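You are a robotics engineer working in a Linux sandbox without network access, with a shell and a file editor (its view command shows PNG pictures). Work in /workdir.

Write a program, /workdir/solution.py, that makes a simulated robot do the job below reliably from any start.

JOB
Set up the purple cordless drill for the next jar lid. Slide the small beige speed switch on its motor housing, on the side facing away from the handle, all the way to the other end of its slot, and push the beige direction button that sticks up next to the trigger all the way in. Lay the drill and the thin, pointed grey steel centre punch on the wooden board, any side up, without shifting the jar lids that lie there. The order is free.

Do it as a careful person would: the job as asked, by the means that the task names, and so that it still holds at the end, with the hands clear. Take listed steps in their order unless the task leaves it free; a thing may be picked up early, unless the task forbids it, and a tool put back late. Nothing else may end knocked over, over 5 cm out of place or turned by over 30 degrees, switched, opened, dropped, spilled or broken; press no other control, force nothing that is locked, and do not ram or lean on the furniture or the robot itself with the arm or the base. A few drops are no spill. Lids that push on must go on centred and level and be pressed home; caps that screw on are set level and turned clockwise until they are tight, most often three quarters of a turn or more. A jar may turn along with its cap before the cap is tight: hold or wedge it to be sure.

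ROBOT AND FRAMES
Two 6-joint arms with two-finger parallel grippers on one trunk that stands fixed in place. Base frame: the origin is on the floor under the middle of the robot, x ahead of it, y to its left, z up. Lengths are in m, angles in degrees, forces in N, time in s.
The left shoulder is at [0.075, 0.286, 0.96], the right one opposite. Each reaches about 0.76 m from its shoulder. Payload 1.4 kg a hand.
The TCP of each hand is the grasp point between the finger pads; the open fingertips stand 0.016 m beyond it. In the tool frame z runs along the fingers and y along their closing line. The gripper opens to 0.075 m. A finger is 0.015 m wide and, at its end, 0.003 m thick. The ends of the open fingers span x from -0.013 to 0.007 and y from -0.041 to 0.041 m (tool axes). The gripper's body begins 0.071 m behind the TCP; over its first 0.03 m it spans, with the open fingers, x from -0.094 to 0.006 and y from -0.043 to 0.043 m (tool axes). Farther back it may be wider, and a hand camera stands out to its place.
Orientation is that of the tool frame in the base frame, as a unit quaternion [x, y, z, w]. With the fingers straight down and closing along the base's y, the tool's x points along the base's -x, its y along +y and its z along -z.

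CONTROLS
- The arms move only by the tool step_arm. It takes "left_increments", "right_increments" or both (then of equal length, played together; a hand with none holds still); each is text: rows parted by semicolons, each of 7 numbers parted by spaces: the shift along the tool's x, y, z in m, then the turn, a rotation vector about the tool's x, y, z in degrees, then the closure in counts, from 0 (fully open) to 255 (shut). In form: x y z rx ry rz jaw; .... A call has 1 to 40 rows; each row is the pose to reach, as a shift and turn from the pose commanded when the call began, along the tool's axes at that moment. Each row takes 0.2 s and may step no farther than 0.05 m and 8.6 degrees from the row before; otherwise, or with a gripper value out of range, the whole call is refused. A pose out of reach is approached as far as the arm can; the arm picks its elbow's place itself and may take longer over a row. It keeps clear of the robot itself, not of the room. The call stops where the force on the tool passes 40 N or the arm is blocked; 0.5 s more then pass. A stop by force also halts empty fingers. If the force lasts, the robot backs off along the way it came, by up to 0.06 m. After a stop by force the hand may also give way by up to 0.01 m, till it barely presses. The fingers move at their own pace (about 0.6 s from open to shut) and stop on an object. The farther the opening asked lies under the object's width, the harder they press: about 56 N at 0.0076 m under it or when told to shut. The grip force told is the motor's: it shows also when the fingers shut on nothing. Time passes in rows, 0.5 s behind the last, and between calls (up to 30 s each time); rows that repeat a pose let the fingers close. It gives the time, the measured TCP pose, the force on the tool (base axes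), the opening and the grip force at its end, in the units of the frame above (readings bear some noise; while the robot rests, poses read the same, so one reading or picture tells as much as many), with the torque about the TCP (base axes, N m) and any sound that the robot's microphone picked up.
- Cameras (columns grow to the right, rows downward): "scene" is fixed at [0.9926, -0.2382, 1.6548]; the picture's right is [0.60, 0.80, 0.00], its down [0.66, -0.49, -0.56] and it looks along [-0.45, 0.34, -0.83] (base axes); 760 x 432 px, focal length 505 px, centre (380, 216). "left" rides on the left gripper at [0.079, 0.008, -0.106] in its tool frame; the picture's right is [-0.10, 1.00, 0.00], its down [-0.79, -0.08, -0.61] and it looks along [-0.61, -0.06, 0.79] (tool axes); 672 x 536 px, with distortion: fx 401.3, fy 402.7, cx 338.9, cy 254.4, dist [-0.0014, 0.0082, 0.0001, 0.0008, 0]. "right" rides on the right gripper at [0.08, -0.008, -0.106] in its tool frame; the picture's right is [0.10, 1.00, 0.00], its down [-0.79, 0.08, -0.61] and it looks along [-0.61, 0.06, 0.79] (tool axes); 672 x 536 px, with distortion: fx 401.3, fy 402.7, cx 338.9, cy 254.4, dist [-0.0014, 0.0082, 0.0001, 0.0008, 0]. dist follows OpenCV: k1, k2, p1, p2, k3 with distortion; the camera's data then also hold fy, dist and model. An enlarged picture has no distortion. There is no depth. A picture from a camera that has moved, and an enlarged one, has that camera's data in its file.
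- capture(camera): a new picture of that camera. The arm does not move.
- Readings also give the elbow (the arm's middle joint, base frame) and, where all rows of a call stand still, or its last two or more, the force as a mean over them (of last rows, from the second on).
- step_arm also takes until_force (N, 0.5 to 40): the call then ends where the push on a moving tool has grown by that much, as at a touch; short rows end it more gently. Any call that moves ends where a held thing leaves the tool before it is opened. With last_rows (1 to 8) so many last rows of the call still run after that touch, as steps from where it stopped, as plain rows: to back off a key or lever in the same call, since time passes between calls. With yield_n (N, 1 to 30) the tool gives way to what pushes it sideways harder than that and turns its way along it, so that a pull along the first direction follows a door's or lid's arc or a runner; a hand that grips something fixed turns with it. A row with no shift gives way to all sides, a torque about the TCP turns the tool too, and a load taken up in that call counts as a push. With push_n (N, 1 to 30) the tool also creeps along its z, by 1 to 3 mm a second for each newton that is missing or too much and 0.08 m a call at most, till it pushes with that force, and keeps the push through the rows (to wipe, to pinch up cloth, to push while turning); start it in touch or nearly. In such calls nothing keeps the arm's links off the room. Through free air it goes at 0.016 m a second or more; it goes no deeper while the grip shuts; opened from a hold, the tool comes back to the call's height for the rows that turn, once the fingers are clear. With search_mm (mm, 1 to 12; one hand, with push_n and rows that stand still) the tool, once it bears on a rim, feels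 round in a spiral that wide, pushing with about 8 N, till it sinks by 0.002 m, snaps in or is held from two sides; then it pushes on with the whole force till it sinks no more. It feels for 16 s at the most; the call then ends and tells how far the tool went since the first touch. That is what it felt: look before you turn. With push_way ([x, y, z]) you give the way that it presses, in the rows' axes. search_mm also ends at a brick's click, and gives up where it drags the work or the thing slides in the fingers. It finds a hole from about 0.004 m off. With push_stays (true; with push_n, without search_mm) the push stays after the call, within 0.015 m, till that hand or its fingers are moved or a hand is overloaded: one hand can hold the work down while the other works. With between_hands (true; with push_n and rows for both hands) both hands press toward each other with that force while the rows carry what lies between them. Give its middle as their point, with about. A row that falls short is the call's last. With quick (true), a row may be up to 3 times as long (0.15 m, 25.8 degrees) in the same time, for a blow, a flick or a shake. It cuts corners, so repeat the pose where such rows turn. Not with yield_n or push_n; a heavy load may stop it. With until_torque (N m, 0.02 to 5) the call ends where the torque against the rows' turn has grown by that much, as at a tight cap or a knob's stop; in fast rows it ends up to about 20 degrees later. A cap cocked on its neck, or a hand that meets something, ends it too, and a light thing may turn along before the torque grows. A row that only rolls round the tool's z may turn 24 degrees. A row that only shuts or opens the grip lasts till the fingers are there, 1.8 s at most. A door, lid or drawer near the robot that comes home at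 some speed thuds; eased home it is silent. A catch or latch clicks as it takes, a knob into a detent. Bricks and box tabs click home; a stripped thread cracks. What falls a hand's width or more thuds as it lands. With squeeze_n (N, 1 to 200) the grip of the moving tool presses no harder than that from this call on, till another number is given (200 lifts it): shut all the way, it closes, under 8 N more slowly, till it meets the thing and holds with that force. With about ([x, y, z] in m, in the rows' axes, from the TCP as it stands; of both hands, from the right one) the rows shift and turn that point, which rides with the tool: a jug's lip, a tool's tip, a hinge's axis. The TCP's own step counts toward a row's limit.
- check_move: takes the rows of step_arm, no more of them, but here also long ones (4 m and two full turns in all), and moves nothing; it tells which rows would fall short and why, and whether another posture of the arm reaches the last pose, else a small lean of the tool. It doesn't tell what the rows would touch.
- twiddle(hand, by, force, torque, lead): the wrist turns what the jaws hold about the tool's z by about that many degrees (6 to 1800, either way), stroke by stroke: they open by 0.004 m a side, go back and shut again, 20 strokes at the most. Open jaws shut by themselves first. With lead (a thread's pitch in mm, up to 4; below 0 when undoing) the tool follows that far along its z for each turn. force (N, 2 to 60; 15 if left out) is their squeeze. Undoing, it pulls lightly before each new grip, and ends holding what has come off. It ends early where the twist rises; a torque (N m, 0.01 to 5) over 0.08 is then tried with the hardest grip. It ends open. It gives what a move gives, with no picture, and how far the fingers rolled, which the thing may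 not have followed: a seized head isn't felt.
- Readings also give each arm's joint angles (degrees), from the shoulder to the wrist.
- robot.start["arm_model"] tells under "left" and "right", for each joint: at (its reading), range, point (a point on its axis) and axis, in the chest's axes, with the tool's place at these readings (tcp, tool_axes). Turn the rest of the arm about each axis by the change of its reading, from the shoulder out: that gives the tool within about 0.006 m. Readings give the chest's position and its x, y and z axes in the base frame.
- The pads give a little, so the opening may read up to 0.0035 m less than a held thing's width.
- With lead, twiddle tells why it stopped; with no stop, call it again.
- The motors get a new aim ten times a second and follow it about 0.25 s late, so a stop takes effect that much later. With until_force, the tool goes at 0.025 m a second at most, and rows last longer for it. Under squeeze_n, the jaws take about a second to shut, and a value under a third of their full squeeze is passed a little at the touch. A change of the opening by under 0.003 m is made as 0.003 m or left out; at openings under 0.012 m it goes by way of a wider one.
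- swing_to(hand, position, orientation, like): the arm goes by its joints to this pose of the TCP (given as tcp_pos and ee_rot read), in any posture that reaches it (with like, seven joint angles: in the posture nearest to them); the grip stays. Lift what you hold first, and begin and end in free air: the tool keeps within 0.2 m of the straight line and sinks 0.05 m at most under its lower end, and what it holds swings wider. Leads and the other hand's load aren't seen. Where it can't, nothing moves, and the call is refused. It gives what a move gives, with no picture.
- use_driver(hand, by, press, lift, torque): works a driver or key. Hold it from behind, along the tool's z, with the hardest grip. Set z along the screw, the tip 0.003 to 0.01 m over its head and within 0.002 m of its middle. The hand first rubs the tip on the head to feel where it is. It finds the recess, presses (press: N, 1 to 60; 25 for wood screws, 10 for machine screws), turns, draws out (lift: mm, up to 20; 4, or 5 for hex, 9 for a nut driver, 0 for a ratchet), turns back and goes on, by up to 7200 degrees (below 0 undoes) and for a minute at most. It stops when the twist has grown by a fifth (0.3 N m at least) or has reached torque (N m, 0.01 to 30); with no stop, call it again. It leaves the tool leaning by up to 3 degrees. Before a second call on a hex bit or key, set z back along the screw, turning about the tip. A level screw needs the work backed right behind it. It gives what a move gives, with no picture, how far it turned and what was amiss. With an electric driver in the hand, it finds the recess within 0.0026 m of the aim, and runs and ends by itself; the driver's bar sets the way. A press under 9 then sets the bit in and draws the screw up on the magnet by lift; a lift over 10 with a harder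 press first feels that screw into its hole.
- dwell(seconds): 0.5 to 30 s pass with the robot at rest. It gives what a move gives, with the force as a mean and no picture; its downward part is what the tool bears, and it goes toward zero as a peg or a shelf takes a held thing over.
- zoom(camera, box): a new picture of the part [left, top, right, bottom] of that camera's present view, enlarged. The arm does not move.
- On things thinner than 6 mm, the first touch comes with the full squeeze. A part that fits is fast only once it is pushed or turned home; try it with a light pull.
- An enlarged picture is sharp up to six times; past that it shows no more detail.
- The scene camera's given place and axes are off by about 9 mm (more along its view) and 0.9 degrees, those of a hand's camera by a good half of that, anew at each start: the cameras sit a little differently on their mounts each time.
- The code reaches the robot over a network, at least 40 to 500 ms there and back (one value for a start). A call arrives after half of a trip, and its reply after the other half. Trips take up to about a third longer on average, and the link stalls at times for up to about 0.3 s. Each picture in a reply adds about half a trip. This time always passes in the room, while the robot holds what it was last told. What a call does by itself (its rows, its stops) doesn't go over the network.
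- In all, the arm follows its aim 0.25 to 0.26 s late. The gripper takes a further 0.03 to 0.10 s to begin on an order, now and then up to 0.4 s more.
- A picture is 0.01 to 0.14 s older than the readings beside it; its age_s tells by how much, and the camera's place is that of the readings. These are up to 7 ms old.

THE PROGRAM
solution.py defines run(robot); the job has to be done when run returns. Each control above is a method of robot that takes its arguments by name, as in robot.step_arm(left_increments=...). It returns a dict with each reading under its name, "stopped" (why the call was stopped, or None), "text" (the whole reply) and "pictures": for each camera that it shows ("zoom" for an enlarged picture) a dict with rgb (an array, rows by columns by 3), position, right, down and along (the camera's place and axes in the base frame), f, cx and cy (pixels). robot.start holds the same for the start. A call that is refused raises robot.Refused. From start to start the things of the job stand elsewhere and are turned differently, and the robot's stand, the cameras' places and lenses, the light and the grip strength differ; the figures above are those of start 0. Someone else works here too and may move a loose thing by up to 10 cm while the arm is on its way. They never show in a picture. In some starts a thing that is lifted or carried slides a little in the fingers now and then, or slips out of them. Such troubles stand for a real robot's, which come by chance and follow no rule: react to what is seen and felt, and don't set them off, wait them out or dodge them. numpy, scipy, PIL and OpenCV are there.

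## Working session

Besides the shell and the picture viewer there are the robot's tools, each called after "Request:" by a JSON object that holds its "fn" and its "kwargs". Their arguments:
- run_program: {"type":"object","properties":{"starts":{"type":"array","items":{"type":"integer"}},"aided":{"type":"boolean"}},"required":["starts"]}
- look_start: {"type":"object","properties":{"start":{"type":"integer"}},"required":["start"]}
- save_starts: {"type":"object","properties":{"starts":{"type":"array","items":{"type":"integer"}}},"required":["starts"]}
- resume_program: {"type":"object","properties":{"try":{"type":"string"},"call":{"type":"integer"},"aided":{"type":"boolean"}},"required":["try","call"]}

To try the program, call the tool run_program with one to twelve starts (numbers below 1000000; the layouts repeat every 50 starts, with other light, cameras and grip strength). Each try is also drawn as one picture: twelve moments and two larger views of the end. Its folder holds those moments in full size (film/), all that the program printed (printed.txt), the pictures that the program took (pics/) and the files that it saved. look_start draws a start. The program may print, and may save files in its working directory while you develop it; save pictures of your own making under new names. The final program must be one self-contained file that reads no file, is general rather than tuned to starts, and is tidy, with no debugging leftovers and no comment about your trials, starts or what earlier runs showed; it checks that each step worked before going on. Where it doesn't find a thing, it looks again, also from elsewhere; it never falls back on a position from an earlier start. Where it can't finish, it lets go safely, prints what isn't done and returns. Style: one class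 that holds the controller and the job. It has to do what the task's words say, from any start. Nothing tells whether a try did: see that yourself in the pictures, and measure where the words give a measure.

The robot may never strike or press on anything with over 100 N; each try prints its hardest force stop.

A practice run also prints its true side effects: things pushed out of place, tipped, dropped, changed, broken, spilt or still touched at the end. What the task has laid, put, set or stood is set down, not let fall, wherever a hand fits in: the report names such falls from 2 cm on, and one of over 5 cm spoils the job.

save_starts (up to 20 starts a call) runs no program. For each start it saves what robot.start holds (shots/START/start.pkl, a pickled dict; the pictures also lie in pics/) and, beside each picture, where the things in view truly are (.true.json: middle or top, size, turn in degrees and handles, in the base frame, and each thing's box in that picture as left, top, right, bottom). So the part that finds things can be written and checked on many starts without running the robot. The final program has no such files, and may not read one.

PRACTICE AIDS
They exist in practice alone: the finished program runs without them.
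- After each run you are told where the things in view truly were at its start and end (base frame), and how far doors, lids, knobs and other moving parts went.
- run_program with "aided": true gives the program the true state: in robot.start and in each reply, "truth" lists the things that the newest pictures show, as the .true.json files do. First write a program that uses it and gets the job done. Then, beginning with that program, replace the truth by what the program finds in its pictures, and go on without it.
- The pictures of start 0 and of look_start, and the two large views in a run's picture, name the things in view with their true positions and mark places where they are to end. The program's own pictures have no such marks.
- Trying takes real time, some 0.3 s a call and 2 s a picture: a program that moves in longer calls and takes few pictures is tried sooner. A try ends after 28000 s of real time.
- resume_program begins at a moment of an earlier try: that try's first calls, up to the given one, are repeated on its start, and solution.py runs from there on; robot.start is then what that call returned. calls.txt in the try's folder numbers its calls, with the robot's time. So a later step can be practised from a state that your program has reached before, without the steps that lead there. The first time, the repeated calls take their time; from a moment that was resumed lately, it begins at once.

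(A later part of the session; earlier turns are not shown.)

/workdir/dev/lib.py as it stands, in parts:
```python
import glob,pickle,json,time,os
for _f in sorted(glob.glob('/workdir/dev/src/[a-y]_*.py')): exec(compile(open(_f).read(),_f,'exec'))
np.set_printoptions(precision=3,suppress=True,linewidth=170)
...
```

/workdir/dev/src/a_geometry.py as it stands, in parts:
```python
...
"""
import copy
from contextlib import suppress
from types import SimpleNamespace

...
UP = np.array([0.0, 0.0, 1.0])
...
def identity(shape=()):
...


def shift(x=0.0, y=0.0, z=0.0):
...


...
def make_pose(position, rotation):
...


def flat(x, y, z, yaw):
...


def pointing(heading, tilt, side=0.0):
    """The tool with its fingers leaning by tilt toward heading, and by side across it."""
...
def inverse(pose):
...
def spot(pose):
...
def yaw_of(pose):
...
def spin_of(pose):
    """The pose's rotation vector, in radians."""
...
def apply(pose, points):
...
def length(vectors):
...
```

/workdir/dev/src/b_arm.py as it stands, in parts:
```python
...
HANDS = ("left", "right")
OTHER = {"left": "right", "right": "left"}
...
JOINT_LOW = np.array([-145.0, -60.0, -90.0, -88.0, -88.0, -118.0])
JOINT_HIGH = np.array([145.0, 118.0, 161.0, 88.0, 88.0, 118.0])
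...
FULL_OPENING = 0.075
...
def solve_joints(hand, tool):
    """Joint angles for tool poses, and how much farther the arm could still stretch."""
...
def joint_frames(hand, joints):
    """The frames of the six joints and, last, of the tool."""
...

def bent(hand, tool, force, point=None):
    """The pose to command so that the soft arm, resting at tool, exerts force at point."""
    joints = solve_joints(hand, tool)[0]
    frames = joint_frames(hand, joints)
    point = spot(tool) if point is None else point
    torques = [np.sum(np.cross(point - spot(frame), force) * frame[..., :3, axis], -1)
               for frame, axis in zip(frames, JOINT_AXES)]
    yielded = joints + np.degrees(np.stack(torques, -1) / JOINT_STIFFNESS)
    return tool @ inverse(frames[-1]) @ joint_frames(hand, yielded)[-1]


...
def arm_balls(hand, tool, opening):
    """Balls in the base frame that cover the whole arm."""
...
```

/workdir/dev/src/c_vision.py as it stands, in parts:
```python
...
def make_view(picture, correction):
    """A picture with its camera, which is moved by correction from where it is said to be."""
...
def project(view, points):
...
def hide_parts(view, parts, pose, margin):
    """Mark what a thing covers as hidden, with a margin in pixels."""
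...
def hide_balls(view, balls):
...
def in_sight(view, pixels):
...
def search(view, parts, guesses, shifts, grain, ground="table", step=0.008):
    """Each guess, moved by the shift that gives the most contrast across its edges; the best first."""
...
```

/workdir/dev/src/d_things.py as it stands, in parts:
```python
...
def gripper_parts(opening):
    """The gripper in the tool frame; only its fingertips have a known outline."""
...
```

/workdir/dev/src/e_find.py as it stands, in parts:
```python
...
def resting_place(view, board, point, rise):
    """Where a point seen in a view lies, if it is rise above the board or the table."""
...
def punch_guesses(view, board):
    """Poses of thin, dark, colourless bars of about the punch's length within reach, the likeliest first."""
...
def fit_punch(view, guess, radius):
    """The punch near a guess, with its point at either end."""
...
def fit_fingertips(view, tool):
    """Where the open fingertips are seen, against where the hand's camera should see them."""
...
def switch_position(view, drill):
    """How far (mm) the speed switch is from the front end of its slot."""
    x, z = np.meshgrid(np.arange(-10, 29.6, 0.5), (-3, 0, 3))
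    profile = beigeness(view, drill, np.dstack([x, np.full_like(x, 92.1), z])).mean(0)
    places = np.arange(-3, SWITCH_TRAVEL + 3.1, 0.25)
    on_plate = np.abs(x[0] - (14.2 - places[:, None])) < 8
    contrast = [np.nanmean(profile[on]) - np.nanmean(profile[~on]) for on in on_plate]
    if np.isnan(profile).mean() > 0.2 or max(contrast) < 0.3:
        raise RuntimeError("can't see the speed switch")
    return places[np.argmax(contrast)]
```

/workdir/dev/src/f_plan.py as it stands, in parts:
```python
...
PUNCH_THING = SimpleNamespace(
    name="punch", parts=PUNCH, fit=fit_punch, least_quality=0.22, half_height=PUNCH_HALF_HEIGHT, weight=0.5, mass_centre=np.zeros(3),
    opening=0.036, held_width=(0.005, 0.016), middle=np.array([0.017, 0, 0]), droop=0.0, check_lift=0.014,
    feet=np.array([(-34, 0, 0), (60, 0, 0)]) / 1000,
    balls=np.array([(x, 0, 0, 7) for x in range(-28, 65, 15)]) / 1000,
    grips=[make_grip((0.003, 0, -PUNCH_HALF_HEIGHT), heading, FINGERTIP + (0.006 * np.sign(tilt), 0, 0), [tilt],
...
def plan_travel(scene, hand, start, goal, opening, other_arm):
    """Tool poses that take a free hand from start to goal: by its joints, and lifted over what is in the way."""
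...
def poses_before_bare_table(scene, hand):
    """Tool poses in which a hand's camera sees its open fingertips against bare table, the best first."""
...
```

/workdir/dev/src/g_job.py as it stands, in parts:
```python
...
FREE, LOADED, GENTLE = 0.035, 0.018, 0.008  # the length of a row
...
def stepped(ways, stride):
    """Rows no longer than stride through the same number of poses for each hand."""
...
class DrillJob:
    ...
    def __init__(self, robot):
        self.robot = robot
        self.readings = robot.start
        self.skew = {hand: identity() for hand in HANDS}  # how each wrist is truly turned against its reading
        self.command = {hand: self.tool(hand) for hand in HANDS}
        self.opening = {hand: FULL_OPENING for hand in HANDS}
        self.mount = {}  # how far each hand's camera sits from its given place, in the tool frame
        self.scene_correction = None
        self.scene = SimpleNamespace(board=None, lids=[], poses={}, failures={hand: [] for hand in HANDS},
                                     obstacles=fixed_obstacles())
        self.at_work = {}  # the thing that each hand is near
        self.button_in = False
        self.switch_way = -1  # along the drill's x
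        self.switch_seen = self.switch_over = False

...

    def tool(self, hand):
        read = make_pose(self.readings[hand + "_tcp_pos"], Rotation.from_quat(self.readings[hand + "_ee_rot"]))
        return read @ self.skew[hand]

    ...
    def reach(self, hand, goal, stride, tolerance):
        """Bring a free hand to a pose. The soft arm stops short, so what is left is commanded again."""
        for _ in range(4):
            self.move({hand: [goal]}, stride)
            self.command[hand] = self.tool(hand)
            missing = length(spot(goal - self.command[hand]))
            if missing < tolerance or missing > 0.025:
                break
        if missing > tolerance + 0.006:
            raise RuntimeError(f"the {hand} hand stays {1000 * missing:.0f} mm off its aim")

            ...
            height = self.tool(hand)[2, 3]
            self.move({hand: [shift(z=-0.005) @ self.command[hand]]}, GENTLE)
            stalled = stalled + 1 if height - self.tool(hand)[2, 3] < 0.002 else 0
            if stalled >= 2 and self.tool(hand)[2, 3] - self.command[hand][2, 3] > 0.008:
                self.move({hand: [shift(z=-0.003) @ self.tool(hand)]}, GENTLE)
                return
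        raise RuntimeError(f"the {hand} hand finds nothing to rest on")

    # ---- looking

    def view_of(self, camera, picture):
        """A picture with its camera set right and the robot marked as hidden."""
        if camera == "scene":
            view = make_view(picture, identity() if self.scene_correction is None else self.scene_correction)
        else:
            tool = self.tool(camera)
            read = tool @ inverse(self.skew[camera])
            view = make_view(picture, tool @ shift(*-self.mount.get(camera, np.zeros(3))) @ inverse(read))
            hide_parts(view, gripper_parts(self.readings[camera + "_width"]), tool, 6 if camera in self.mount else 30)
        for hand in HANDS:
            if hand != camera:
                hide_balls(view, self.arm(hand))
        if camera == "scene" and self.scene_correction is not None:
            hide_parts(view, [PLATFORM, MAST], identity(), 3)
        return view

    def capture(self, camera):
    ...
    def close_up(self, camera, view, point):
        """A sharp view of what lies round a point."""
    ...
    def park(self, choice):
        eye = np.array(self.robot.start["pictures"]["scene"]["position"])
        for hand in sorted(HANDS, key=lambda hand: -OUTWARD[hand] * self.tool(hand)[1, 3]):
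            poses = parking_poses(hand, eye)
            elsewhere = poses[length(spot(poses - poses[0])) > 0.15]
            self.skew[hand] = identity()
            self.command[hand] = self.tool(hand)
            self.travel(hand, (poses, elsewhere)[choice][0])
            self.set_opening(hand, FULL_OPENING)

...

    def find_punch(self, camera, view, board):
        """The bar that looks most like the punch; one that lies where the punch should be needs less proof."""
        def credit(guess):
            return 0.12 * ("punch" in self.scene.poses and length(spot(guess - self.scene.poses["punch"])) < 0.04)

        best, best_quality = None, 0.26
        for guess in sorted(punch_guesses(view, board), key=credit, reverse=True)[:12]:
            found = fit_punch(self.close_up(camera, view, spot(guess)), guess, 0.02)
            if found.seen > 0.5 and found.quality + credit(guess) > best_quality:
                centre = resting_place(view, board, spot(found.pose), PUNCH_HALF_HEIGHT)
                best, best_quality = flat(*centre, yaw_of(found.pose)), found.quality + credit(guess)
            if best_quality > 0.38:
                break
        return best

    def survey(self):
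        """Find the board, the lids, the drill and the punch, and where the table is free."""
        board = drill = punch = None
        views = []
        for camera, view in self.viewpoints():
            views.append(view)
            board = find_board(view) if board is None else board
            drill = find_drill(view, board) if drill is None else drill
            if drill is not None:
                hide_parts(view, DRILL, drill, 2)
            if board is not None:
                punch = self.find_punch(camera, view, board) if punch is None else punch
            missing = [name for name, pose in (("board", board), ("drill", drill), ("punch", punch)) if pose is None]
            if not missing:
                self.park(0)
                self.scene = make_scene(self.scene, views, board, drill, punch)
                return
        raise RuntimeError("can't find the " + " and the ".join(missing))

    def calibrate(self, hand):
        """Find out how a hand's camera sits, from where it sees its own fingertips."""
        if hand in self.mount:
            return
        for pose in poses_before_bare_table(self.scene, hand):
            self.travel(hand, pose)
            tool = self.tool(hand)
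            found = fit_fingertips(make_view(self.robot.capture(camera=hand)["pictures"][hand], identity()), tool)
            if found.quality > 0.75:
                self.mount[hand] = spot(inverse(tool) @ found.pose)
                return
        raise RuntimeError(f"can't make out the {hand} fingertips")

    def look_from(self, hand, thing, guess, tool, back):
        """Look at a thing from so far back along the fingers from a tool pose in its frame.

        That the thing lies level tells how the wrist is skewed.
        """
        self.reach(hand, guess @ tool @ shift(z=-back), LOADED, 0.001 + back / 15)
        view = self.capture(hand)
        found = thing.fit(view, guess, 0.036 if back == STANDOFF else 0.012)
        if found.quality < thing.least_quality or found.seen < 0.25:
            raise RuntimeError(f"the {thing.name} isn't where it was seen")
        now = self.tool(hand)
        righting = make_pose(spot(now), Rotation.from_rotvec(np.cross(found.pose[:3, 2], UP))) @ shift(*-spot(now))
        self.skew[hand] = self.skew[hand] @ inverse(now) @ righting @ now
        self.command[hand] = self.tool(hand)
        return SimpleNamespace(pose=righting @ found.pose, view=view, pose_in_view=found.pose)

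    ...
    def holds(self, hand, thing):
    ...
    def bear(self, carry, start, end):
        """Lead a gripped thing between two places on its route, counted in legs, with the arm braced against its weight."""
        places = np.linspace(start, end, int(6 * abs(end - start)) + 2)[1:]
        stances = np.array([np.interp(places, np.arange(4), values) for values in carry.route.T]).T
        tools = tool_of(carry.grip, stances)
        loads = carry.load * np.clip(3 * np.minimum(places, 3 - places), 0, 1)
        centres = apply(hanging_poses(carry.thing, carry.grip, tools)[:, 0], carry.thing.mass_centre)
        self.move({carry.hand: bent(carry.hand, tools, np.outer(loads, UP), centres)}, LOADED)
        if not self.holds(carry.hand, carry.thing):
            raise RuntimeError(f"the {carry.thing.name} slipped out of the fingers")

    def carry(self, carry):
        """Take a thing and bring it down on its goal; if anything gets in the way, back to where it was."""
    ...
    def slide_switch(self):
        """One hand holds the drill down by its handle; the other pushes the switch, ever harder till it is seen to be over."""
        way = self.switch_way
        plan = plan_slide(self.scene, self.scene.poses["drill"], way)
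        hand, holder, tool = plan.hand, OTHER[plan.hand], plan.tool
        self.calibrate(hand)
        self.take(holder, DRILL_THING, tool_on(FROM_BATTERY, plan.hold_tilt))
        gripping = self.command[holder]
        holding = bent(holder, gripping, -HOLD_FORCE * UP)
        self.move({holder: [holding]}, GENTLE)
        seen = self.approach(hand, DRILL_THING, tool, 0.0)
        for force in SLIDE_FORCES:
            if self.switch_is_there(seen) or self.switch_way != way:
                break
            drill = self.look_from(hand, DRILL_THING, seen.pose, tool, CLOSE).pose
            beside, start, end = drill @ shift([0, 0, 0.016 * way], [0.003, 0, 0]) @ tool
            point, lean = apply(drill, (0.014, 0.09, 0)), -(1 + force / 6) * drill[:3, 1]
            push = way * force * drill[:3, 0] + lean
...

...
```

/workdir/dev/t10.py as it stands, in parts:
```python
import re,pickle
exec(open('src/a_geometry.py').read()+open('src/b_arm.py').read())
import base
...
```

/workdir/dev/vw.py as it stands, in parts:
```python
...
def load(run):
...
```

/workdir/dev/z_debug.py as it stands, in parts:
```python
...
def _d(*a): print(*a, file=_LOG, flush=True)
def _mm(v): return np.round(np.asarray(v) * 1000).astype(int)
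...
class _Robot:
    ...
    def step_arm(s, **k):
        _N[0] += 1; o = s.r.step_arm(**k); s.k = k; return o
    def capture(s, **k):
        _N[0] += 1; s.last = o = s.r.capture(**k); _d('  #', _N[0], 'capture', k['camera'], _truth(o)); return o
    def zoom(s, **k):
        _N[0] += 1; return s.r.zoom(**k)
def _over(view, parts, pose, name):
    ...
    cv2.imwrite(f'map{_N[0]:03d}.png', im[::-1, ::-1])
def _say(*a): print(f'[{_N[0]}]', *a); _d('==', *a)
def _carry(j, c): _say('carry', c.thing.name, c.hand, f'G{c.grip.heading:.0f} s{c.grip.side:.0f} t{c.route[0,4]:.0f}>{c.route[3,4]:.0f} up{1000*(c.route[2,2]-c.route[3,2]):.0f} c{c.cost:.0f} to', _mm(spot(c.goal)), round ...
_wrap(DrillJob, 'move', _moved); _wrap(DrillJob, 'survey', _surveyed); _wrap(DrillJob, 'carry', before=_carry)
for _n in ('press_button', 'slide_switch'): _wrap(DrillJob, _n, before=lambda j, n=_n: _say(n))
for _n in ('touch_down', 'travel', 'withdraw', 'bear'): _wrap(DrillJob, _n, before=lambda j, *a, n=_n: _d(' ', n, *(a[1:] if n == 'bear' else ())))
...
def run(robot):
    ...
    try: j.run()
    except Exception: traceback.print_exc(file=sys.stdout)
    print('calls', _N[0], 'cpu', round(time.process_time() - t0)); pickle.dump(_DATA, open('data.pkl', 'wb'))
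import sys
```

```bash
cd /workdir; ls runs | tail -20
```

```text
015_start24
015_start30
015_start33
015_start37
015_start4
015_start42
015_start44
015_start7
016_start0
017_start0
018_start21
019_start1
019_start19
019_start32
019_start4
019_start40
019_start7
020_start7
021_start7
022_start7
```

```bash
cd /workdir && cat runs/019_start32/printed.txt | head -30; grep -n -A14 "bear" runs/019_start32/detail.txt | sed -n 1,90p | cut -c1-190; cat runs/022_start7/printed.txt | cut -c1-330 | head -40
```

```text
[5] carry punch left G180 s0 t0>0 up66 c9 to [453  80 798] -112
Trouble: can't find the punch.
Trouble: can't find the punch.
Trouble: can't find the punch.
Trouble: can't find the punch.
Trouble: can't find the punch.
Trouble: can't find the punch.
Trouble: can't find the punch.
[392] carry drill right G180 s0 t20>20 up0 c6 to [ 609 -257  793] 134
Trouble: can't find the punch.
Trouble: can't find the punch.
Trouble: can't find the punch.
[564] carry drill right G-102 s0 t30>38 up90 c11 to [532 -41 826] -172
Trouble: can't find the drill and the punch.
Trouble: can't find the drill.
Trouble: can't find the drill.
Trouble: can't find the drill.
Trouble: can't find the drill and the punch.
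Not done: slide the speed switch, push the direction button.
calls 827 cpu 206
47:  bear 0 2
48-  # 30 l at [449  75 884] err [-3 -1  7] [1 0 1] F [-10.3, 4.5, -1.8] w 0.0085   
49-  # 31 capture scene D=([672, -230, 793], 135.0, 90) P=([440, 49, 876], 67.0, 6) B=([522, 75, 776], 128.0, 0) sw=0.0 bt=0.004 tr=-0.0
50-  board q 0.94 seen 0.67 [ 1 -1 -3]
51:  bear 2 3
52-  # 32 l at [454  74 829] err [ 3 -3 12] [2 1 0] F [1.1, 0.1, 1.3] w 0.0085   
53-  withdraw
54-  touch_down
55-  # 33 l at [453  74 824] err [ 2 -3 12] [1 0 0] F [-0.4, -0.9, 0.9] w 0.0085   
56-  # 34 l at [454  74 819] err [ 3 -3 12] [2 0 0] F [0.0, -0.2, 1.8] w 0.0085   
57-  # 35 l at [453  74 813] err [ 2 -3 11] [1 0 0] F [0.2, -0.1, 1.2] w 0.0085   
58-  # 36 l at [454  74 809] err [ 2 -3 12] [2 0 0] F [2.9, -2.8, 0.9] w 0.0085   
59-  # 37 l at [454  74 809] err [ 2 -3 17] [2 0 0] F [-1.3, 0.2, 5.6] w 0.0085   
60-  # 38 l at [454  74 809] err [ 2 -3 22] [2 0 0] F [-2.8, 1.0, 5.4] w 0.0085   
61-  # 39 l at [454  73 810] err [ 0 -1  3] [0 0 0] F [0.9, 0.0, -0.2] w 0.0085   
62-  # 40 l at [454  72 809] err [ 1 -2  3] [1 0 0] F [3.2, -1.6, -0.4] w 0.0355   
63-  # 41 l at [450  75 905] err [-2  1 -4] [0 0 0] F [0.3, 0.7, -2.0] w 0.0355   
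64-  travel
65-  travel
--
788:  bear 0 2
789-  # 406 r at [ 530 -254  791] err [ 7  0 -5] [-1 -1 -1] F [10.9, 3.4, -1.4] w 0.0493   
790:  bear 2 3
791-  # 407 r at [ 529 -254  791] err [  7   0 -13] [-1 -1 -1] F [9.2, 3.3, -4.5] w 0.0493   
792-  withdraw
793-  touch_down
794-  # 408 r at [ 529 -254  790] err [ 7  0 -9] [-1 -1 -1] F [5.3, 2.4, -1.0] w 0.0493   
795-  # 409 r at [ 529 -254  790] err [ 7  0 -4] [-1 -1 -1] F [6.4, 2.1, 1.5] w 0.0493   
796-  # 410 r at [ 529 -254  790] err [7 0 1] [-1 -1 -1] F [6.7, 1.2, 2.3] w 0.0493   
797-  # 411 r at [ 529 -254  790] err [7 0 6] [-1 -1 -1] F [4.1, 1.1, 3.5] w 0.0493   
798-  # 412 r at [ 529 -254  789] err [ 7  0 10] [-1 -1 -1] F [5.4, 2.3, 7.9] w 0.0493   
799-  # 413 r at [ 530 -254  790] err [0 0 3] [0 0 0] F [1.8, 2.3, 2.5] w 0.0493   
800-  # 414 r at [ 530 -255  785] err [ 0 -1 -1] [0 0 0] F [-1.3, 0.3, 0.6] w 0.075   
801-  # 415 r at [ 503 -235  867] err [  0  -4 -12] [0 1 0] F [4.3, 1.1, -1.1] w 0.075   
802-  travel
803-  travel
804-  # 416 r at [ 142 -526 1033] err [ 0 -1  3] [0 0 0] F [1.0, -1.1, 0.1] w 0.075   
--
1119:  bear 0 2
1120-  # 574 r at [ 632 -212  862] err [  85 -209 -104] [24 15 40] F [4.5, -0.3, -10.1] w 0.042  REACH 
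1121-  # 575 capture scene D=([613, -232, 845], 138.0, 65) P=([442, 48, 798], 68.0, 30) B=([522, 75, 776], 128.0, 0) bt=0.004 tr=-0.0
1122-  board q 0.93 seen 0.96 [ 1 -1 -2]
1123:  bear 2 3
1124-  # 576 r at [ 617 -216  786] err [  80 -201  -45] [25  6 39] F [-0.6, 0.1, -0.4] w 0.0415   
1125-  withdraw
1126-  touch_down
1127-  # 577 r at [ 617 -216  786] err [  80 -202  -40] [25  6 39] F [0.9, -0.1, -0.2] w 0.0415   
1128-  # 578 r at [ 617 -215  785] err [  80 -200  -36] [25  5 39] F [2.3, -1.2, 3.5] w 0.0415   
1129-  # 579 r at [ 618 -215  785] err [  80 -201  -31] [25  5 39] F [10.0, 0.7, 5.4] w 0.0415   
1130-  # 580 r at [ 618 -215  784] err [  80 -201  -27] [25  5 39] F [4.7, -1.6, 5.9] w 0.0415   
1131-  # 581 r at [ 618 -215  784] err [  80 -201  -22] [25  5 39] F [5.4, -1.8, 8.3] w 0.0415   
1132-  # 582 r at [ 618 -215  783] err [  80 -201  -18] [25  4 39] F [4.8, -1.7, 9.5] w 0.0415   
1133-  # 583 r at [ 618 -215  783] err [  80 -201  -13] [25  4 39] F [3.9, -2.0, 10.9] w 0.0415   
1134-  # 584 r at [ 618 -215  783] err [  80 -201   -9] [25  4 39] F [0.1, -2.8, 10.9] w 0.0415   
1135-  # 585 r at [ 618 -215  782] err [  80 -201   -4] [25  3 39] F [-2.8, -2.6, 13.3] w 0.0415   
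1136-  # 586 r at [ 618 -215  782] err [  80 -201    1] [25  3 39] F [-0.7, -2.6, 14.9] w 0.0415   
1137-  # 587 r at [ 622 -214  781] err [  84 -199    5] [26  2 39] F [-1.4, -2.3, 13.5] w 0.0415   
home l [280.8 170.5 838.6] F[3.0, -1.5, -0.6] r [361.  -87.5 841.8] F[-4.5, -1.4, 0.9] None []
left down 84 (cmd 756) l [282.6 169.1 774.7] F[-0.8, 0.4, 16.5] r [360.7 -87.3 841.8] F[-0.3, -0.3, 0.3] None []
ram l [282.1 169.2 775.8] F[-0.6, -0.5, 0.4] r [351.5 -92.  775.5] F[-0.3, -1.1, 3.7] stopped in row 17 (right hand): the force on the tool passed its limit at 42 N (the readings are from after the stop); the commanded pose is now the measured one []
up 60 l [280.3 170.  830.8] F[-3.0, 1.7, -1.3] r [333.1 -87.2 824.1] F[4.6, 1.1, -1.0] None []
home l [278.3 171.1 837.2] F[0.2, 1.5, -2.3] r [358.6 -87.8 842.7] F[-7.7, -3.5, 0.5] None []
left down 84 (cmd 756) l [282.4 168.2 774.4] F[-2.3, 2.6, 16.6] r [358.5 -87.7 842.5] F[-4.9, -1.6, -0.6] None []
ram l [279.6 169.9 776.3] F[0.8, -0.2, 0.4] r [349.5 -91.6 775.5] F[-0.9, -1.0, 3.7] stopped in row 17 (right hand): the force on the tool passed its limit at 43 N (the readings are from after the stop); the commanded pose is now the measured one []
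up 60 l [280.  170.2 829.5] F[-0.2, 0.1, -2.8] r [333.6 -86.  822.4] F[4.7, 2.1, -1.6] None []
```

```bash
cd /workdir && cat dev/e11.py; cat runs/021_start7/printed.txt | cut -c1-420 | head -24
```

```text
def txt(T0,poses,jaw):
    out=[]
    for P in poses:
        e=T0.inv()@P; out.append(' '.join(f'{v:.5f}' for v in np.r_[e.p,np.degrees(Rot.from_matrix(e.R).as_rotvec())])+f' {jaw}')
    return ';'.join(out)
def run(robot):
    c=Lab(robot); rng=np.random.default_rng(0); out=[]
    c.swing('right',(0.28,-0.4,1.03),tool(-20,0)); c.swing("right",(0.15,-0.55,1.03),tool(-50,0)); c.swing('left',(0.42,0.2,0.98),tool(0,0))
    while len(out)<150:
        R=tool(rng.uniform(-180,180),rng.uniform(-35,50),0,rng.uniform(-25,25)); y=rng.uniform(-0.1,0.35); z=rng.choice([0.765,0.765,0.8,0.85,0.9,0.95])
        path=[Pose((x,y,z),R) for x in np.linspace(0.4,0.1,39)]
        if not all(ok(ik('left',P.p,P.R)) for P in path[:28]): continue
        jaw=int(rng.choice([0,255]))
        try: o=robot.check_move(left_increments=txt(c.T('left'),[Pose((0.42,y,z),R)]+path,jaw))
        except robot.Refused as e: print('refused',e); continue
        out.append(('plat',[(P.p,P.R) for P in path],jaw,o['text']))
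        if len(out)<3: print(o['text'],list(o))
    c.swing('right',(0.42,-0.25,0.98),tool(0,0))
    while len(out)<400:
        RL=tool(rng.uniform(-150,60),rng.uniform(0,50),0,rng.uniform(-15,15)); RR=tool(rng.uniform(-60,150),rng.uniform(0,50),0,rng.uniform(-15,15))
        L=Pose((rng.uniform(.35,.55),rng.uniform(-.1,.2),0.8),RL); a=rng.uniform(-2.6,-0.5); d=np.array([np.cos(a),np.sin(a),0])
        path=[Pose(L.p+s*d,RR) for s in np.linspace(0.36,0.018,39)]
        if not ok(ik('left',L.p,L.R)) or not all(ok(ik('right',P.p,P.R)) for P in path[:32]): continue
        try: o=robot.check_move(left_increments=txt(c.T('left'),[L]*40,120),right_increments=txt(c.T('right'),[path[0]]+path,255))
        except robot.Refused as e: print('refused',e); continue
        out.append(('arm',[(P.p,P.R) for P in path],(L.p,L.R),o['text']))
        if len(out)<153: print(o['text'])
    pickle.dump(out,open('probe.pkl','wb'))
home l [282.  170.5 838.6] F[4.5, -3.1, -1.0] r [361.  -87.3 841.2] F[-3.6, -1.1, 0.1] None []
left down 84 (cmd 756) l [283.1 168.7 774.6] F[-0.4, 1.0, 17.0] r [360.2 -87.4 841.2] F[-0.9, -1.0, -0.5] None []
ram l [283.3 168.7 774.4] F[-1.7, 0.7, 17.2] r [360.2 -86.6 766.3] F[-4.2, -4.2, 39.0] None []
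up 60 l [277.7 171.3 811.9] F[-0.5, 1.1, -2.7] r [357.7 -83.9 776. ] F[5.9, -1.6, 14.2] None []
home l [278.7 171.4 836.5] F[-0.1, 0.4, -2.5] r [355.4 -91.9 831.9] F[1.8, 2.7, -2.6] None []
left down 84 (cmd 756) l [282.  168.9 774.4] F[-2.5, 2.6, 16.3] r [355.6 -91.7 831.8] F[-0.6, 1.1, -1.3] None []
ram l [282.6 169.  773.9] F[-1.7, 2.0, 25.4] r [361.7 -87.9 766. ] F[-4.3, -4.7, 38.4] None []
up 60 l [277.2 171.9 801.9] F[0.7, 0.9, -1.6] r [359.3 -85.7 776. ] F[4.4, -1.7, 13.1] None []
home l [277.1 170.9 836.4] F[-0.9, 0.8, -2.8] r [355.4 -92.  831.7] F[-0.4, 0.7, -4.4] None []
left down 84 (cmd 756) l [281.7 168.  774.3] F[-1.8, 2.3, 17.8] r [356.4 -92.4 832.8] F[-0.5, 0.6, -2.2] None []
far l [281.8 168.1 774.1] F[-3.1, 1.8, 22.4] r [501.1 -82.1 882.6] F[-11.8, -5.0, -2.3] None ['right hand out of reach, approached as far as the arm can: row 9 (row 9: joint 4 at its end (1 is at the shoulder); short by 0.016 m and 0.0 degrees)']
up 60 l [276.2 170.8 789.8] F[0.2, 0.1, -2.4] r [479.8 -85.  908.4] F[4.6, 1.6, -1.5] None ['right hand out of reach, approached as far as the arm can: row 14 (row 14: joint 4 at its end (1 is at the shoulder); short by 0.005 m and 0.0 degrees']
```

```bash
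cd /workdir && tail -32 solution.py | cut -c1-220
```

```text
    forearm = [(0.055 * (share - 1), 0, FOREARM * share, 0.043) for share in np.linspace(0.1, 1, 6)]
    wrist = [(0, 0, 0.035, 0.04), (-0.06, 0, WRIST, 0.04)]
    chain = [moved_balls(frame, np.array(balls)) for frame, balls in zip(frames[1:], (upper_arm, forearm, wrist))]
    return np.concatenate(chain + [moved_balls(tool, hand_balls(opening))], -2)


def ball_gap(first, second):
    apart = length(first[..., :, None, :3] - second[..., None, :, :3])
    return (apart - first[..., :, None, 3] - second[..., None, :, 3]).min((-1, -2))


np.set_printoptions(precision=1,suppress=True,linewidth=170)
def run(robot):
    st={'o':robot.start}
    def tool(h): o=st['o']; return make_pose(o[h+'_tcp_pos'],Rotation.from_quat(o[h+'_ee_rot']))
    def rows(cmd,poses):
        s=inverse(cmd)@poses
        return '; '.join(' '.join(f'{v:.5f}' for v in r)+' 255' for r in np.c_[spot(s),np.degrees(spin_of(s))])
    def show(tag):
        o=st['o']; print(tag,*[f"{h[0]} {1000*spot(tool(h))} F{o[h+'_force']}" for h in HANDS],o['stopped'],[l[:150] for l in o['text'].split('\n') if 'reach' in l])
    C={'left':shift(0.28,0.17,0.84)@pointing(0,0),'right':shift(0.36,-0.09,0.84)@pointing(0,0)}
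    def home():
        for h in HANDS: st['o']=robot.swing_to(hand=h,position=spot(C[h]).tolist(),orientation=Rotation.from_matrix(C[h][:3,:3]).as_quat().tolist())
        show('home')
    def go(tag,**d):
        st['o']=robot.step_arm(**{h+'_increments':rows(C[h],shift(*(np.linspace(0,1,21)[1:,None]*v).T)@C[h]) for h,v in d.items()}); show(tag)
    for mode in ('single','both'):
        home(); go('left down 84 (cmd 756)',left=(0,0,-.084))
        if mode=='single': go('ram',right=(0,0,-.2))
        if mode=='both': go('ram',right=(0,0,-.2),left=(0,0,-.01))
        if mode=='reach': go('far',right=(0.3,0,0.1),left=(0,0,-.01))
        go('up 60',left=(0,0,.06),right=(-.03,0,.06))
```

```bash
cd /workdir/dev && python3 - <<'E'
import re
def sub(f,a,b,n=1):
    s=open(f).read(); assert s.count(a)>=1,(f,a); 
    if n==1: assert s.count(a)==1,(f,a,s.count(a))
    open(f,'w').write(s.replace(a,b))
G='src/g_job.py'
sub('src/a_geometry.py','import copy\n','import copy\nimport re\n')
sub('src/b_arm.py','def bent(hand','''def within_reach(hand, tools):
    """Tool poses as near to these as the joints allow."""
    joints = np.clip(solve_joints(hand, tools)[0], JOINT_LOW + 1, JOINT_HIGH - 1)
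    joints[..., 2] = np.maximum(joints[..., 2], 5)
    return joint_frames(hand, joints)[-1]


def bent(hand''')
s=open(G).read()
a=s.index('        self.command = {hand: self.tool(hand)'); b=s.index('        self.opening = {')
s=s[:a]+'''        self.command = {hand: self.read(hand) for hand in HANDS}
        self.trim = {hand: identity() for hand in HANDS}  # how each hand's command lies against its aim
'''+s[b:]
a=s.index('    def tool(self, hand):'); b=s.index('    # ---- looking')
s=s[:a]+'''    def read(self, hand):
        return make_pose(self.readings[hand + "_tcp_pos"], Rotation.from_quat(self.readings[hand + "_ee_rot"]))

    def tool(self, hand):
        return self.read(hand) @ self.skew[hand]

    def aim(self, hand):
        return self.command[hand] @ inverse(self.trim[hand])

    def arm(self, hand):
        return arm_balls(hand, self.read(hand), self.opening[hand])

    def settle(self, hand):
        """Count further moves from where friction has left the hand."""
        self.trim[hand] = inverse(self.tool(hand)) @ self.command[hand]

    def play(self, commands):
        """One call with rows of commanded poses; keeps track of where the commands have got to."""
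        increments = {}
        for hand, poses in commands.items():
            steps, closure = inverse(self.command[hand]) @ poses, round(255 * (1 - self.opening[hand] / FULL_OPENING))
            increments[hand + "_increments"] = "; ".join(" ".join(f"{value:.5f}" for value in row) + f" {closure}"
                                                         for row in np.c_[spot(steps), np.degrees(spin_of(steps))])
        self.readings = self.robot.step_arm(**increments)
        if self.readings["stopped"]:
            for hand in HANDS:
                self.command[hand] = self.read(hand)
                self.settle(hand)
            raise RuntimeError(f"a move was stopped: {self.readings['stopped']}")
        short = re.search(r"out of reach.*?row (\\d+)", self.readings["text"])
        self.command.update({hand: poses[int(short[1]) - 1 if short else -1] for hand, poses in commands.items()})
        if short:
            raise RuntimeError("an arm couldn't follow its way")

    def move(self, ways, stride):
        """Aim one hand or both through poses."""
        aims = stepped(np.array([[self.aim(hand), *way] for hand, way in ways.items()]), stride)
        rows = stepped(np.array([[self.command[hand], *within_reach(hand, way @ self.trim[hand])]
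                                 for hand, way in zip(ways, aims)]), FREE)
        for first in range(0, rows.shape[1], 40):
            self.play(dict(zip(ways, rows[:, first:first + 40])))

    def sweep(self, hand, way, stride):
        """A long move, over which the friction that the hand stood under is forgotten."""
        self.trim[hand] = inverse(self.skew[hand])
        self.move({hand: way}, stride)

    def set_opening(self, hand, opening):
        if opening != self.opening[hand]:
            self.opening[hand] = opening
            self.play({hand: self.command[hand][None]})

    def reach(self, hand, goal, stride, tolerance):
        """Bring a free hand to a pose. The soft arm stops short, so what is left is commanded again."""
        for _ in range(4):
            self.move({hand: [goal]}, stride)
            self.settle(hand)
            missing = length(spot(goal - self.tool(hand)))
            if missing < tolerance or missing > 0.03:
                break
        if missing > tolerance + 0.006:
            raise RuntimeError(f"the {hand} hand stays {1000 * missing:.0f} mm off its aim")

    def travel(self, hand, goal):
        if length(goal - self.tool(hand)).max() > 0.2 or length(spot(goal - self.tool(hand))) > 0.03:
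            self.sweep(hand, plan_travel(self.scene, hand, self.tool(hand), goal, self.opening[hand],
                                         self.arm(OTHER[hand])), FREE)
            self.settle(hand)

    def touch_down(self, hand):
        """Lower a hand till it, or what it holds, rests on what is under it, and leave it barely pressing."""
        stalled = 0
        for _ in range(50):
            height = self.read(hand)[2, 3]
            if height - self.command[hand][2, 3] > (0.008 if stalled >= 2 else 0.025):
                self.sweep(hand, [shift(z=-0.003) @ self.tool(hand)], GENTLE)
                return
            self.move({hand: [shift(z=-0.005) @ self.aim(hand)]}, GENTLE)
            stalled = stalled + 1 if height - self.read(hand)[2, 3] < 0.002 else 0
        raise RuntimeError(f"the {hand} hand finds nothing to rest on")

'''+s[b:]
open(G,'w').write(s)
sub(G,'''            tool = self.tool(camera)
            read = tool @ inverse(self.skew[camera])
            view = make_view(picture, tool @ shift(*-self.mount.get(camera, np.zeros(3))) @ inverse(read))
            hide_parts(view, gripper_parts(self.readings[camera + "_width"]), tool, 6 if camera in self.mount else 30)
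        for hand in HANDS:
            if hand != camera:
                hide_balls(view, self.arm(hand))
''','''            tool = self.tool(camera)
            view = make_view(picture, tool @ shift(*-self.mount.get(camera, np.zeros(3))) @ inverse(self.read(camera)))
            hide_parts(view, gripper_parts(self.readings[camera + "_width"]), tool, 6 if camera in self.mount else 30)
        for hand in set(HANDS) - {camera} - set(self.at_work):
            hide_balls(view, self.arm(hand))
''')
sub(G,'''            self.command[hand] = self.tool(hand)
            self.travel(hand, (poses, elsewhere)[choice][0])
''','''            goal = (poses, elsewhere)[choice][0]
            self.travel(hand, goal)
            with suppress(self.robot.Refused):  # this move names its pose outright, so the command is known again
                self.readings = self.robot.swing_to(hand=hand, position=spot(goal).tolist(),
                                                    orientation=Rotation.from_matrix(goal[:3, :3]).as_quat().tolist(),
                                                    like=list(self.readings[hand + "_joint angles"]))
                self.command[hand] = goal
''')
s=open(G).read()
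a=s.index('    def find_punch('); b=s.index('    def survey(')
s=s[:a]+'''    def find_punch(self, camera, view, board):
        """The bar that looks most like the punch. One that lies where the punch should be needs less proof."""
        known = [self.scene.poses["punch"]] if "punch" in self.scene.poses else []

        def credit(guess):
            return sum(np.interp(length(spot(guess - pose)), (0.03, 0.04, 0.15, 0.16), (0.12, 0, 0, -0.1)) for pose in known)

        def doubt(guess):
            return 0.1 * sum(length(spot(guess - pose)) < 0.03 for pose in self.doubts)

        best, best_rank = None, -np.inf
        for guess in sorted(punch_guesses(view, board) + known, key=lambda guess: doubt(guess) - credit(guess))[:12]:
            found = fit_punch(self.close_up(camera, view, spot(guess)), guess, 0.02)
            quality = found.quality + credit(guess)
            if found.seen > 0.5 and quality > PUNCH_THING.least_quality and quality - doubt(guess) > best_rank:
                centre = resting_place(view, board, spot(found.pose), PUNCH_HALF_HEIGHT)
                best, best_rank = flat(*centre, yaw_of(found.pose)), quality - doubt(guess)
            if best_rank > 0.62:
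                break
        covered = [pose for pose in known if not in_sight(view, project(view, apply(pose, PUNCH_THING.balls[:, :3]))).all()]
        return covered[0] if best is None and covered and camera == "scene" else best

'''+s[b:]
a=s.index('        for pose in poses_before_bare_table'); b=s.index('    def look_from(')
s=s[:a]+'''        best_quality = 0.5
        for pose in poses_before_bare_table(self.scene, hand):
            self.travel(hand, pose)
            tool = self.tool(hand)
            found = fit_fingertips(make_view(self.robot.capture(camera=hand)["pictures"][hand], identity()), tool)
            if found.quality > best_quality:
                best_quality, self.mount[hand] = found.quality, spot(inverse(tool) @ found.pose)
            if best_quality > 0.75:
                break
        if hand not in self.mount:
            raise RuntimeError(f"can't make out the {hand} fingertips")

'''+s[b:]
open(G,'w').write(s)
sub(G,'''found.seen < 0.25:
            raise RuntimeError(f"the {thing.name} isn't''','''found.seen < 0.25:
            self.doubts.append(guess)
            raise RuntimeError(f"the {thing.name} isn't''')
sub(G,'''        self.command[hand] = self.tool(hand)
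        return SimpleNamespace(pose=righting''','''        self.settle(hand)
        return SimpleNamespace(pose=righting''')
sub(G,'''        self.at_work = {}  # the thing that each hand is near
''','''        self.at_work = {}  # the thing that each hand is near
        self.doubts = []  # poses in which a closer look didn't find the thing
''')
sub(G,'''        self.move({carry.hand: bent(carry.hand, tools, np.outer(loads, UP), centres)}, LOADED)
        if not self.holds(carry.hand, carry.thing):
            raise RuntimeError(f"the {carry.thing.name} slipped out of the fingers")
''','''        self.sweep(carry.hand, bent(carry.hand, tools, np.outer(loads, UP), centres), LOADED)
        if not self.holds(carry.hand, carry.thing):
            raise RuntimeError(f"the {carry.thing.name} slipped out of the fingers")
        if length(spot(self.tool(carry.hand) - tools[-1])[:2]) > 0.035:
            raise RuntimeError(f"the {carry.thing.name} didn't get to where it was led")
''')
sub(G,'gripping = self.command[holder]','gripping = self.aim(holder)')
sub('src/f_plan.py','least_quality=0.22','least_quality=0.5')
sub('src/e_find.py','''    contrast = [np.nanmean(profile[on]) - np.nanmean(profile[~on]) for on in on_plate]
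    if np.isnan(profile).mean() > 0.2 or max(contrast) < 0.3:
''','''    hidden = np.isnan(profile).mean() > 0.2
    contrast = [0.0 if hidden else np.nanmean(profile[on]) - np.nanmean(profile[~on]) for on in on_plate]
    if max(contrast) < 0.3:
''')
E
grep -n "self.command" src/g_job.py; python3 - <<'E'
import pickle
o=pickle.load(open('/workdir/shots/0/start.pkl','rb')); print(list(o))
E
```

```text
28:        self.command = {hand: self.read(hand) for hand in HANDS}
50:        return self.command[hand] @ inverse(self.trim[hand])
57:        self.trim[hand] = inverse(self.tool(hand)) @ self.command[hand]
63:            steps, closure = inverse(self.command[hand]) @ poses, round(255 * (1 - self.opening[hand] / FULL_OPENING))
69:                self.command[hand] = self.read(hand)
73:        self.command.update({hand: poses[int(short[1]) - 1 if short else -1] for hand, poses in commands.items()})
80:        rows = stepped(np.array([[self.command[hand], *within_reach(hand, way @ self.trim[hand])]
93:            self.play({hand: self.command[hand][None]})
117:            if height - self.command[hand][2, 3] > (0.008 if stalled >= 2 else 0.025):
165:                self.command[hand] = goal
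['stopped', 'text', 't', 'left_tcp_pos', 'left_ee_rot', 'left_force', 'left_moment', 'left_width', 'left_grip_force', 'left_joint angles', 'left_elbow', 'right_tcp_pos', 'right_ee_rot', 'right_force', 'right_moment', 'right_width', 'right_grip_force', 'right_joint angles', 'right_elbow', 'chest position', 'chest axes', 'pictures', 'arm_model']
```

```bash
cd /workdir/dev && cat > ed.py <<'E'
def sub(f,a,b,n=1):
    f='/workdir/dev/'+f; s=open(f).read(); assert s.count(a)>=1,(f,a)
    if n==1: assert s.count(a)==1,(f,a,s.count(a))
    open(f,'w').write(s.replace(a,b))
def cut(f,a,b,new):
    f='/workdir/dev/'+f; s=open(f).read(); i=s.index(a); j=s.index(b,i); open(f,'w').write(s[:i]+new+s[j:])
G='src/g_job.py'; P='src/f_plan.py'; F='src/e_find.py'; V='src/c_vision.py'; A='src/b_arm.py'; D='src/d_things.py'; Z='z_debug.py'
E
python3 - <<'E'
from ed import *
sub(G,'''        for hand in set(HANDS) - {camera} - set(self.at_work):
            hide_balls(view, self.arm(hand))
''','''        for hand in HANDS:
            if camera == "scene" or hand != camera and hand not in self.at_work:
                hide_balls(view, self.arm(hand))
''')
cut(G,'            goal = (poses, elsewhere)[choice][0]','            self.set_opening(hand, FULL_OPENING)','''            self.renew_command(hand)
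            self.travel(hand, (poses, elsewhere)[choice][0])
''')
sub(G,'    def play(self','''    def renew_command(self, hand):
        """Command a free hand to stay where it is; after a row that fell short its command is only roughly known."""
        with suppress(self.robot.Refused):
            pose = self.read(hand)
            self.readings = self.robot.swing_to(hand=hand, position=list(self.readings[hand + "_tcp_pos"]),
                                                orientation=list(self.readings[hand + "_ee_rot"]),
                                                like=list(self.readings[hand + "_joint angles"]))
            self.command[hand] = pose
        self.settle(hand)

    def play(self''')
sub(Z,'''    def zoom(s, **k):''','''    def swing_to(s, **k):
        _N[0] += 1
        try: o = s.r.swing_to(**k)
        except s.Refused as e: _N[0] -= 1; _d('  swing refused', e); raise
        h = k['hand']; _d('  #', _N[0], 'swing', h[0], _mm(np.array(o[h + '_tcp_pos']) - k['position']), o['stopped'] or ''); return o
    def zoom(s, **k):''')
sub(Z,'''_N[0] += 1; o = s.r.step_arm(**k); s.k = k; return o''','''_N[0] += 1; o = s.r.step_arm(**k); s.k = k
        for l in o['text'].split('\\n'):
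            if 'out of reach' in l or l.startswith('stopped'): _d('  !!', l[:260])
        return o''')
cut(Z,'def _say(','def _carry','''import builtins
_SAID = []
def _say(*a): _d('==', *a); _SAID.append(f'[{_N[0]}]' + ' '.join(map(str, a)))
def print(*a, **k):
    if k.get('file'): return builtins.print(*a, **k)
    _d('==', *a); t = ' '.join(map(str, a))
    if _SAID and _SAID[-1].split(']', 1)[1].rstrip('+') == t: _SAID[-1] += '+'
    else: _SAID.append(f'[{_N[0]}]' + t)
''')
sub(Z,'''_say('carry', c.thing.name, c.hand, f'G{c.grip.heading:.0f} s{c.grip.side:.0f} t{c.route[0,4]:.0f}>{c.route[3,4]:.0f} up{1000*(c.route[2,2]-c.route[3,2]):.0f} c{c.cost:.0f} to', _mm(spot(c.goal)), round(yaw_of(c.goal)))''',
'''_say(c.thing.name, c.hand[0] + f'{c.grip.heading:.0f}', f'c{c.cost:.0f}'); _d('  ', f's{c.grip.side:.0f} t{c.route[0,4]:.0f}>{c.route[3,4]:.0f} up{1000*(c.route[2,2]-c.route[3,2]):.0f} to', _mm(spot(c.goal)), round(yaw_of(c.goal)))''')
sub(Z,"_say(n))","_say(n[:5]))")
sub(Z,'''print('calls', _N[0], 'cpu', round(time.process_time() - t0));''','''builtins.print(' '.join(_SAID), 'cpu', round(time.process_time() - t0));''')
E
./build.sh; python3 - <<'E'
exec(open('/workdir/dev/lib.py').read())
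T=shift(0.4,0.1,0.9)@pointing(np.array([10,20.]),np.array([10,30.]))
print(np.abs(within_reach('left',T)-T).max())
T=shift(0.9,0.1,0.9)@pointing(np.array([10,20.]),np.array([10,30.]))
print(spot(within_reach('left',T)),solve_joints('left',within_reach('left',T)))
E
```

```text
1752 ../solution.py
1.6653345369377348e-16
[[0.551 0.181 0.805]
 [0.622 0.175 0.813]] (array([[-13.02 ,  77.684,   5.   ,  79.338,  -3.894, -22.706],
       [-15.115,  77.418,   5.   ,  63.542, -16.715, -31.341]]), array([0., 0.]))
```

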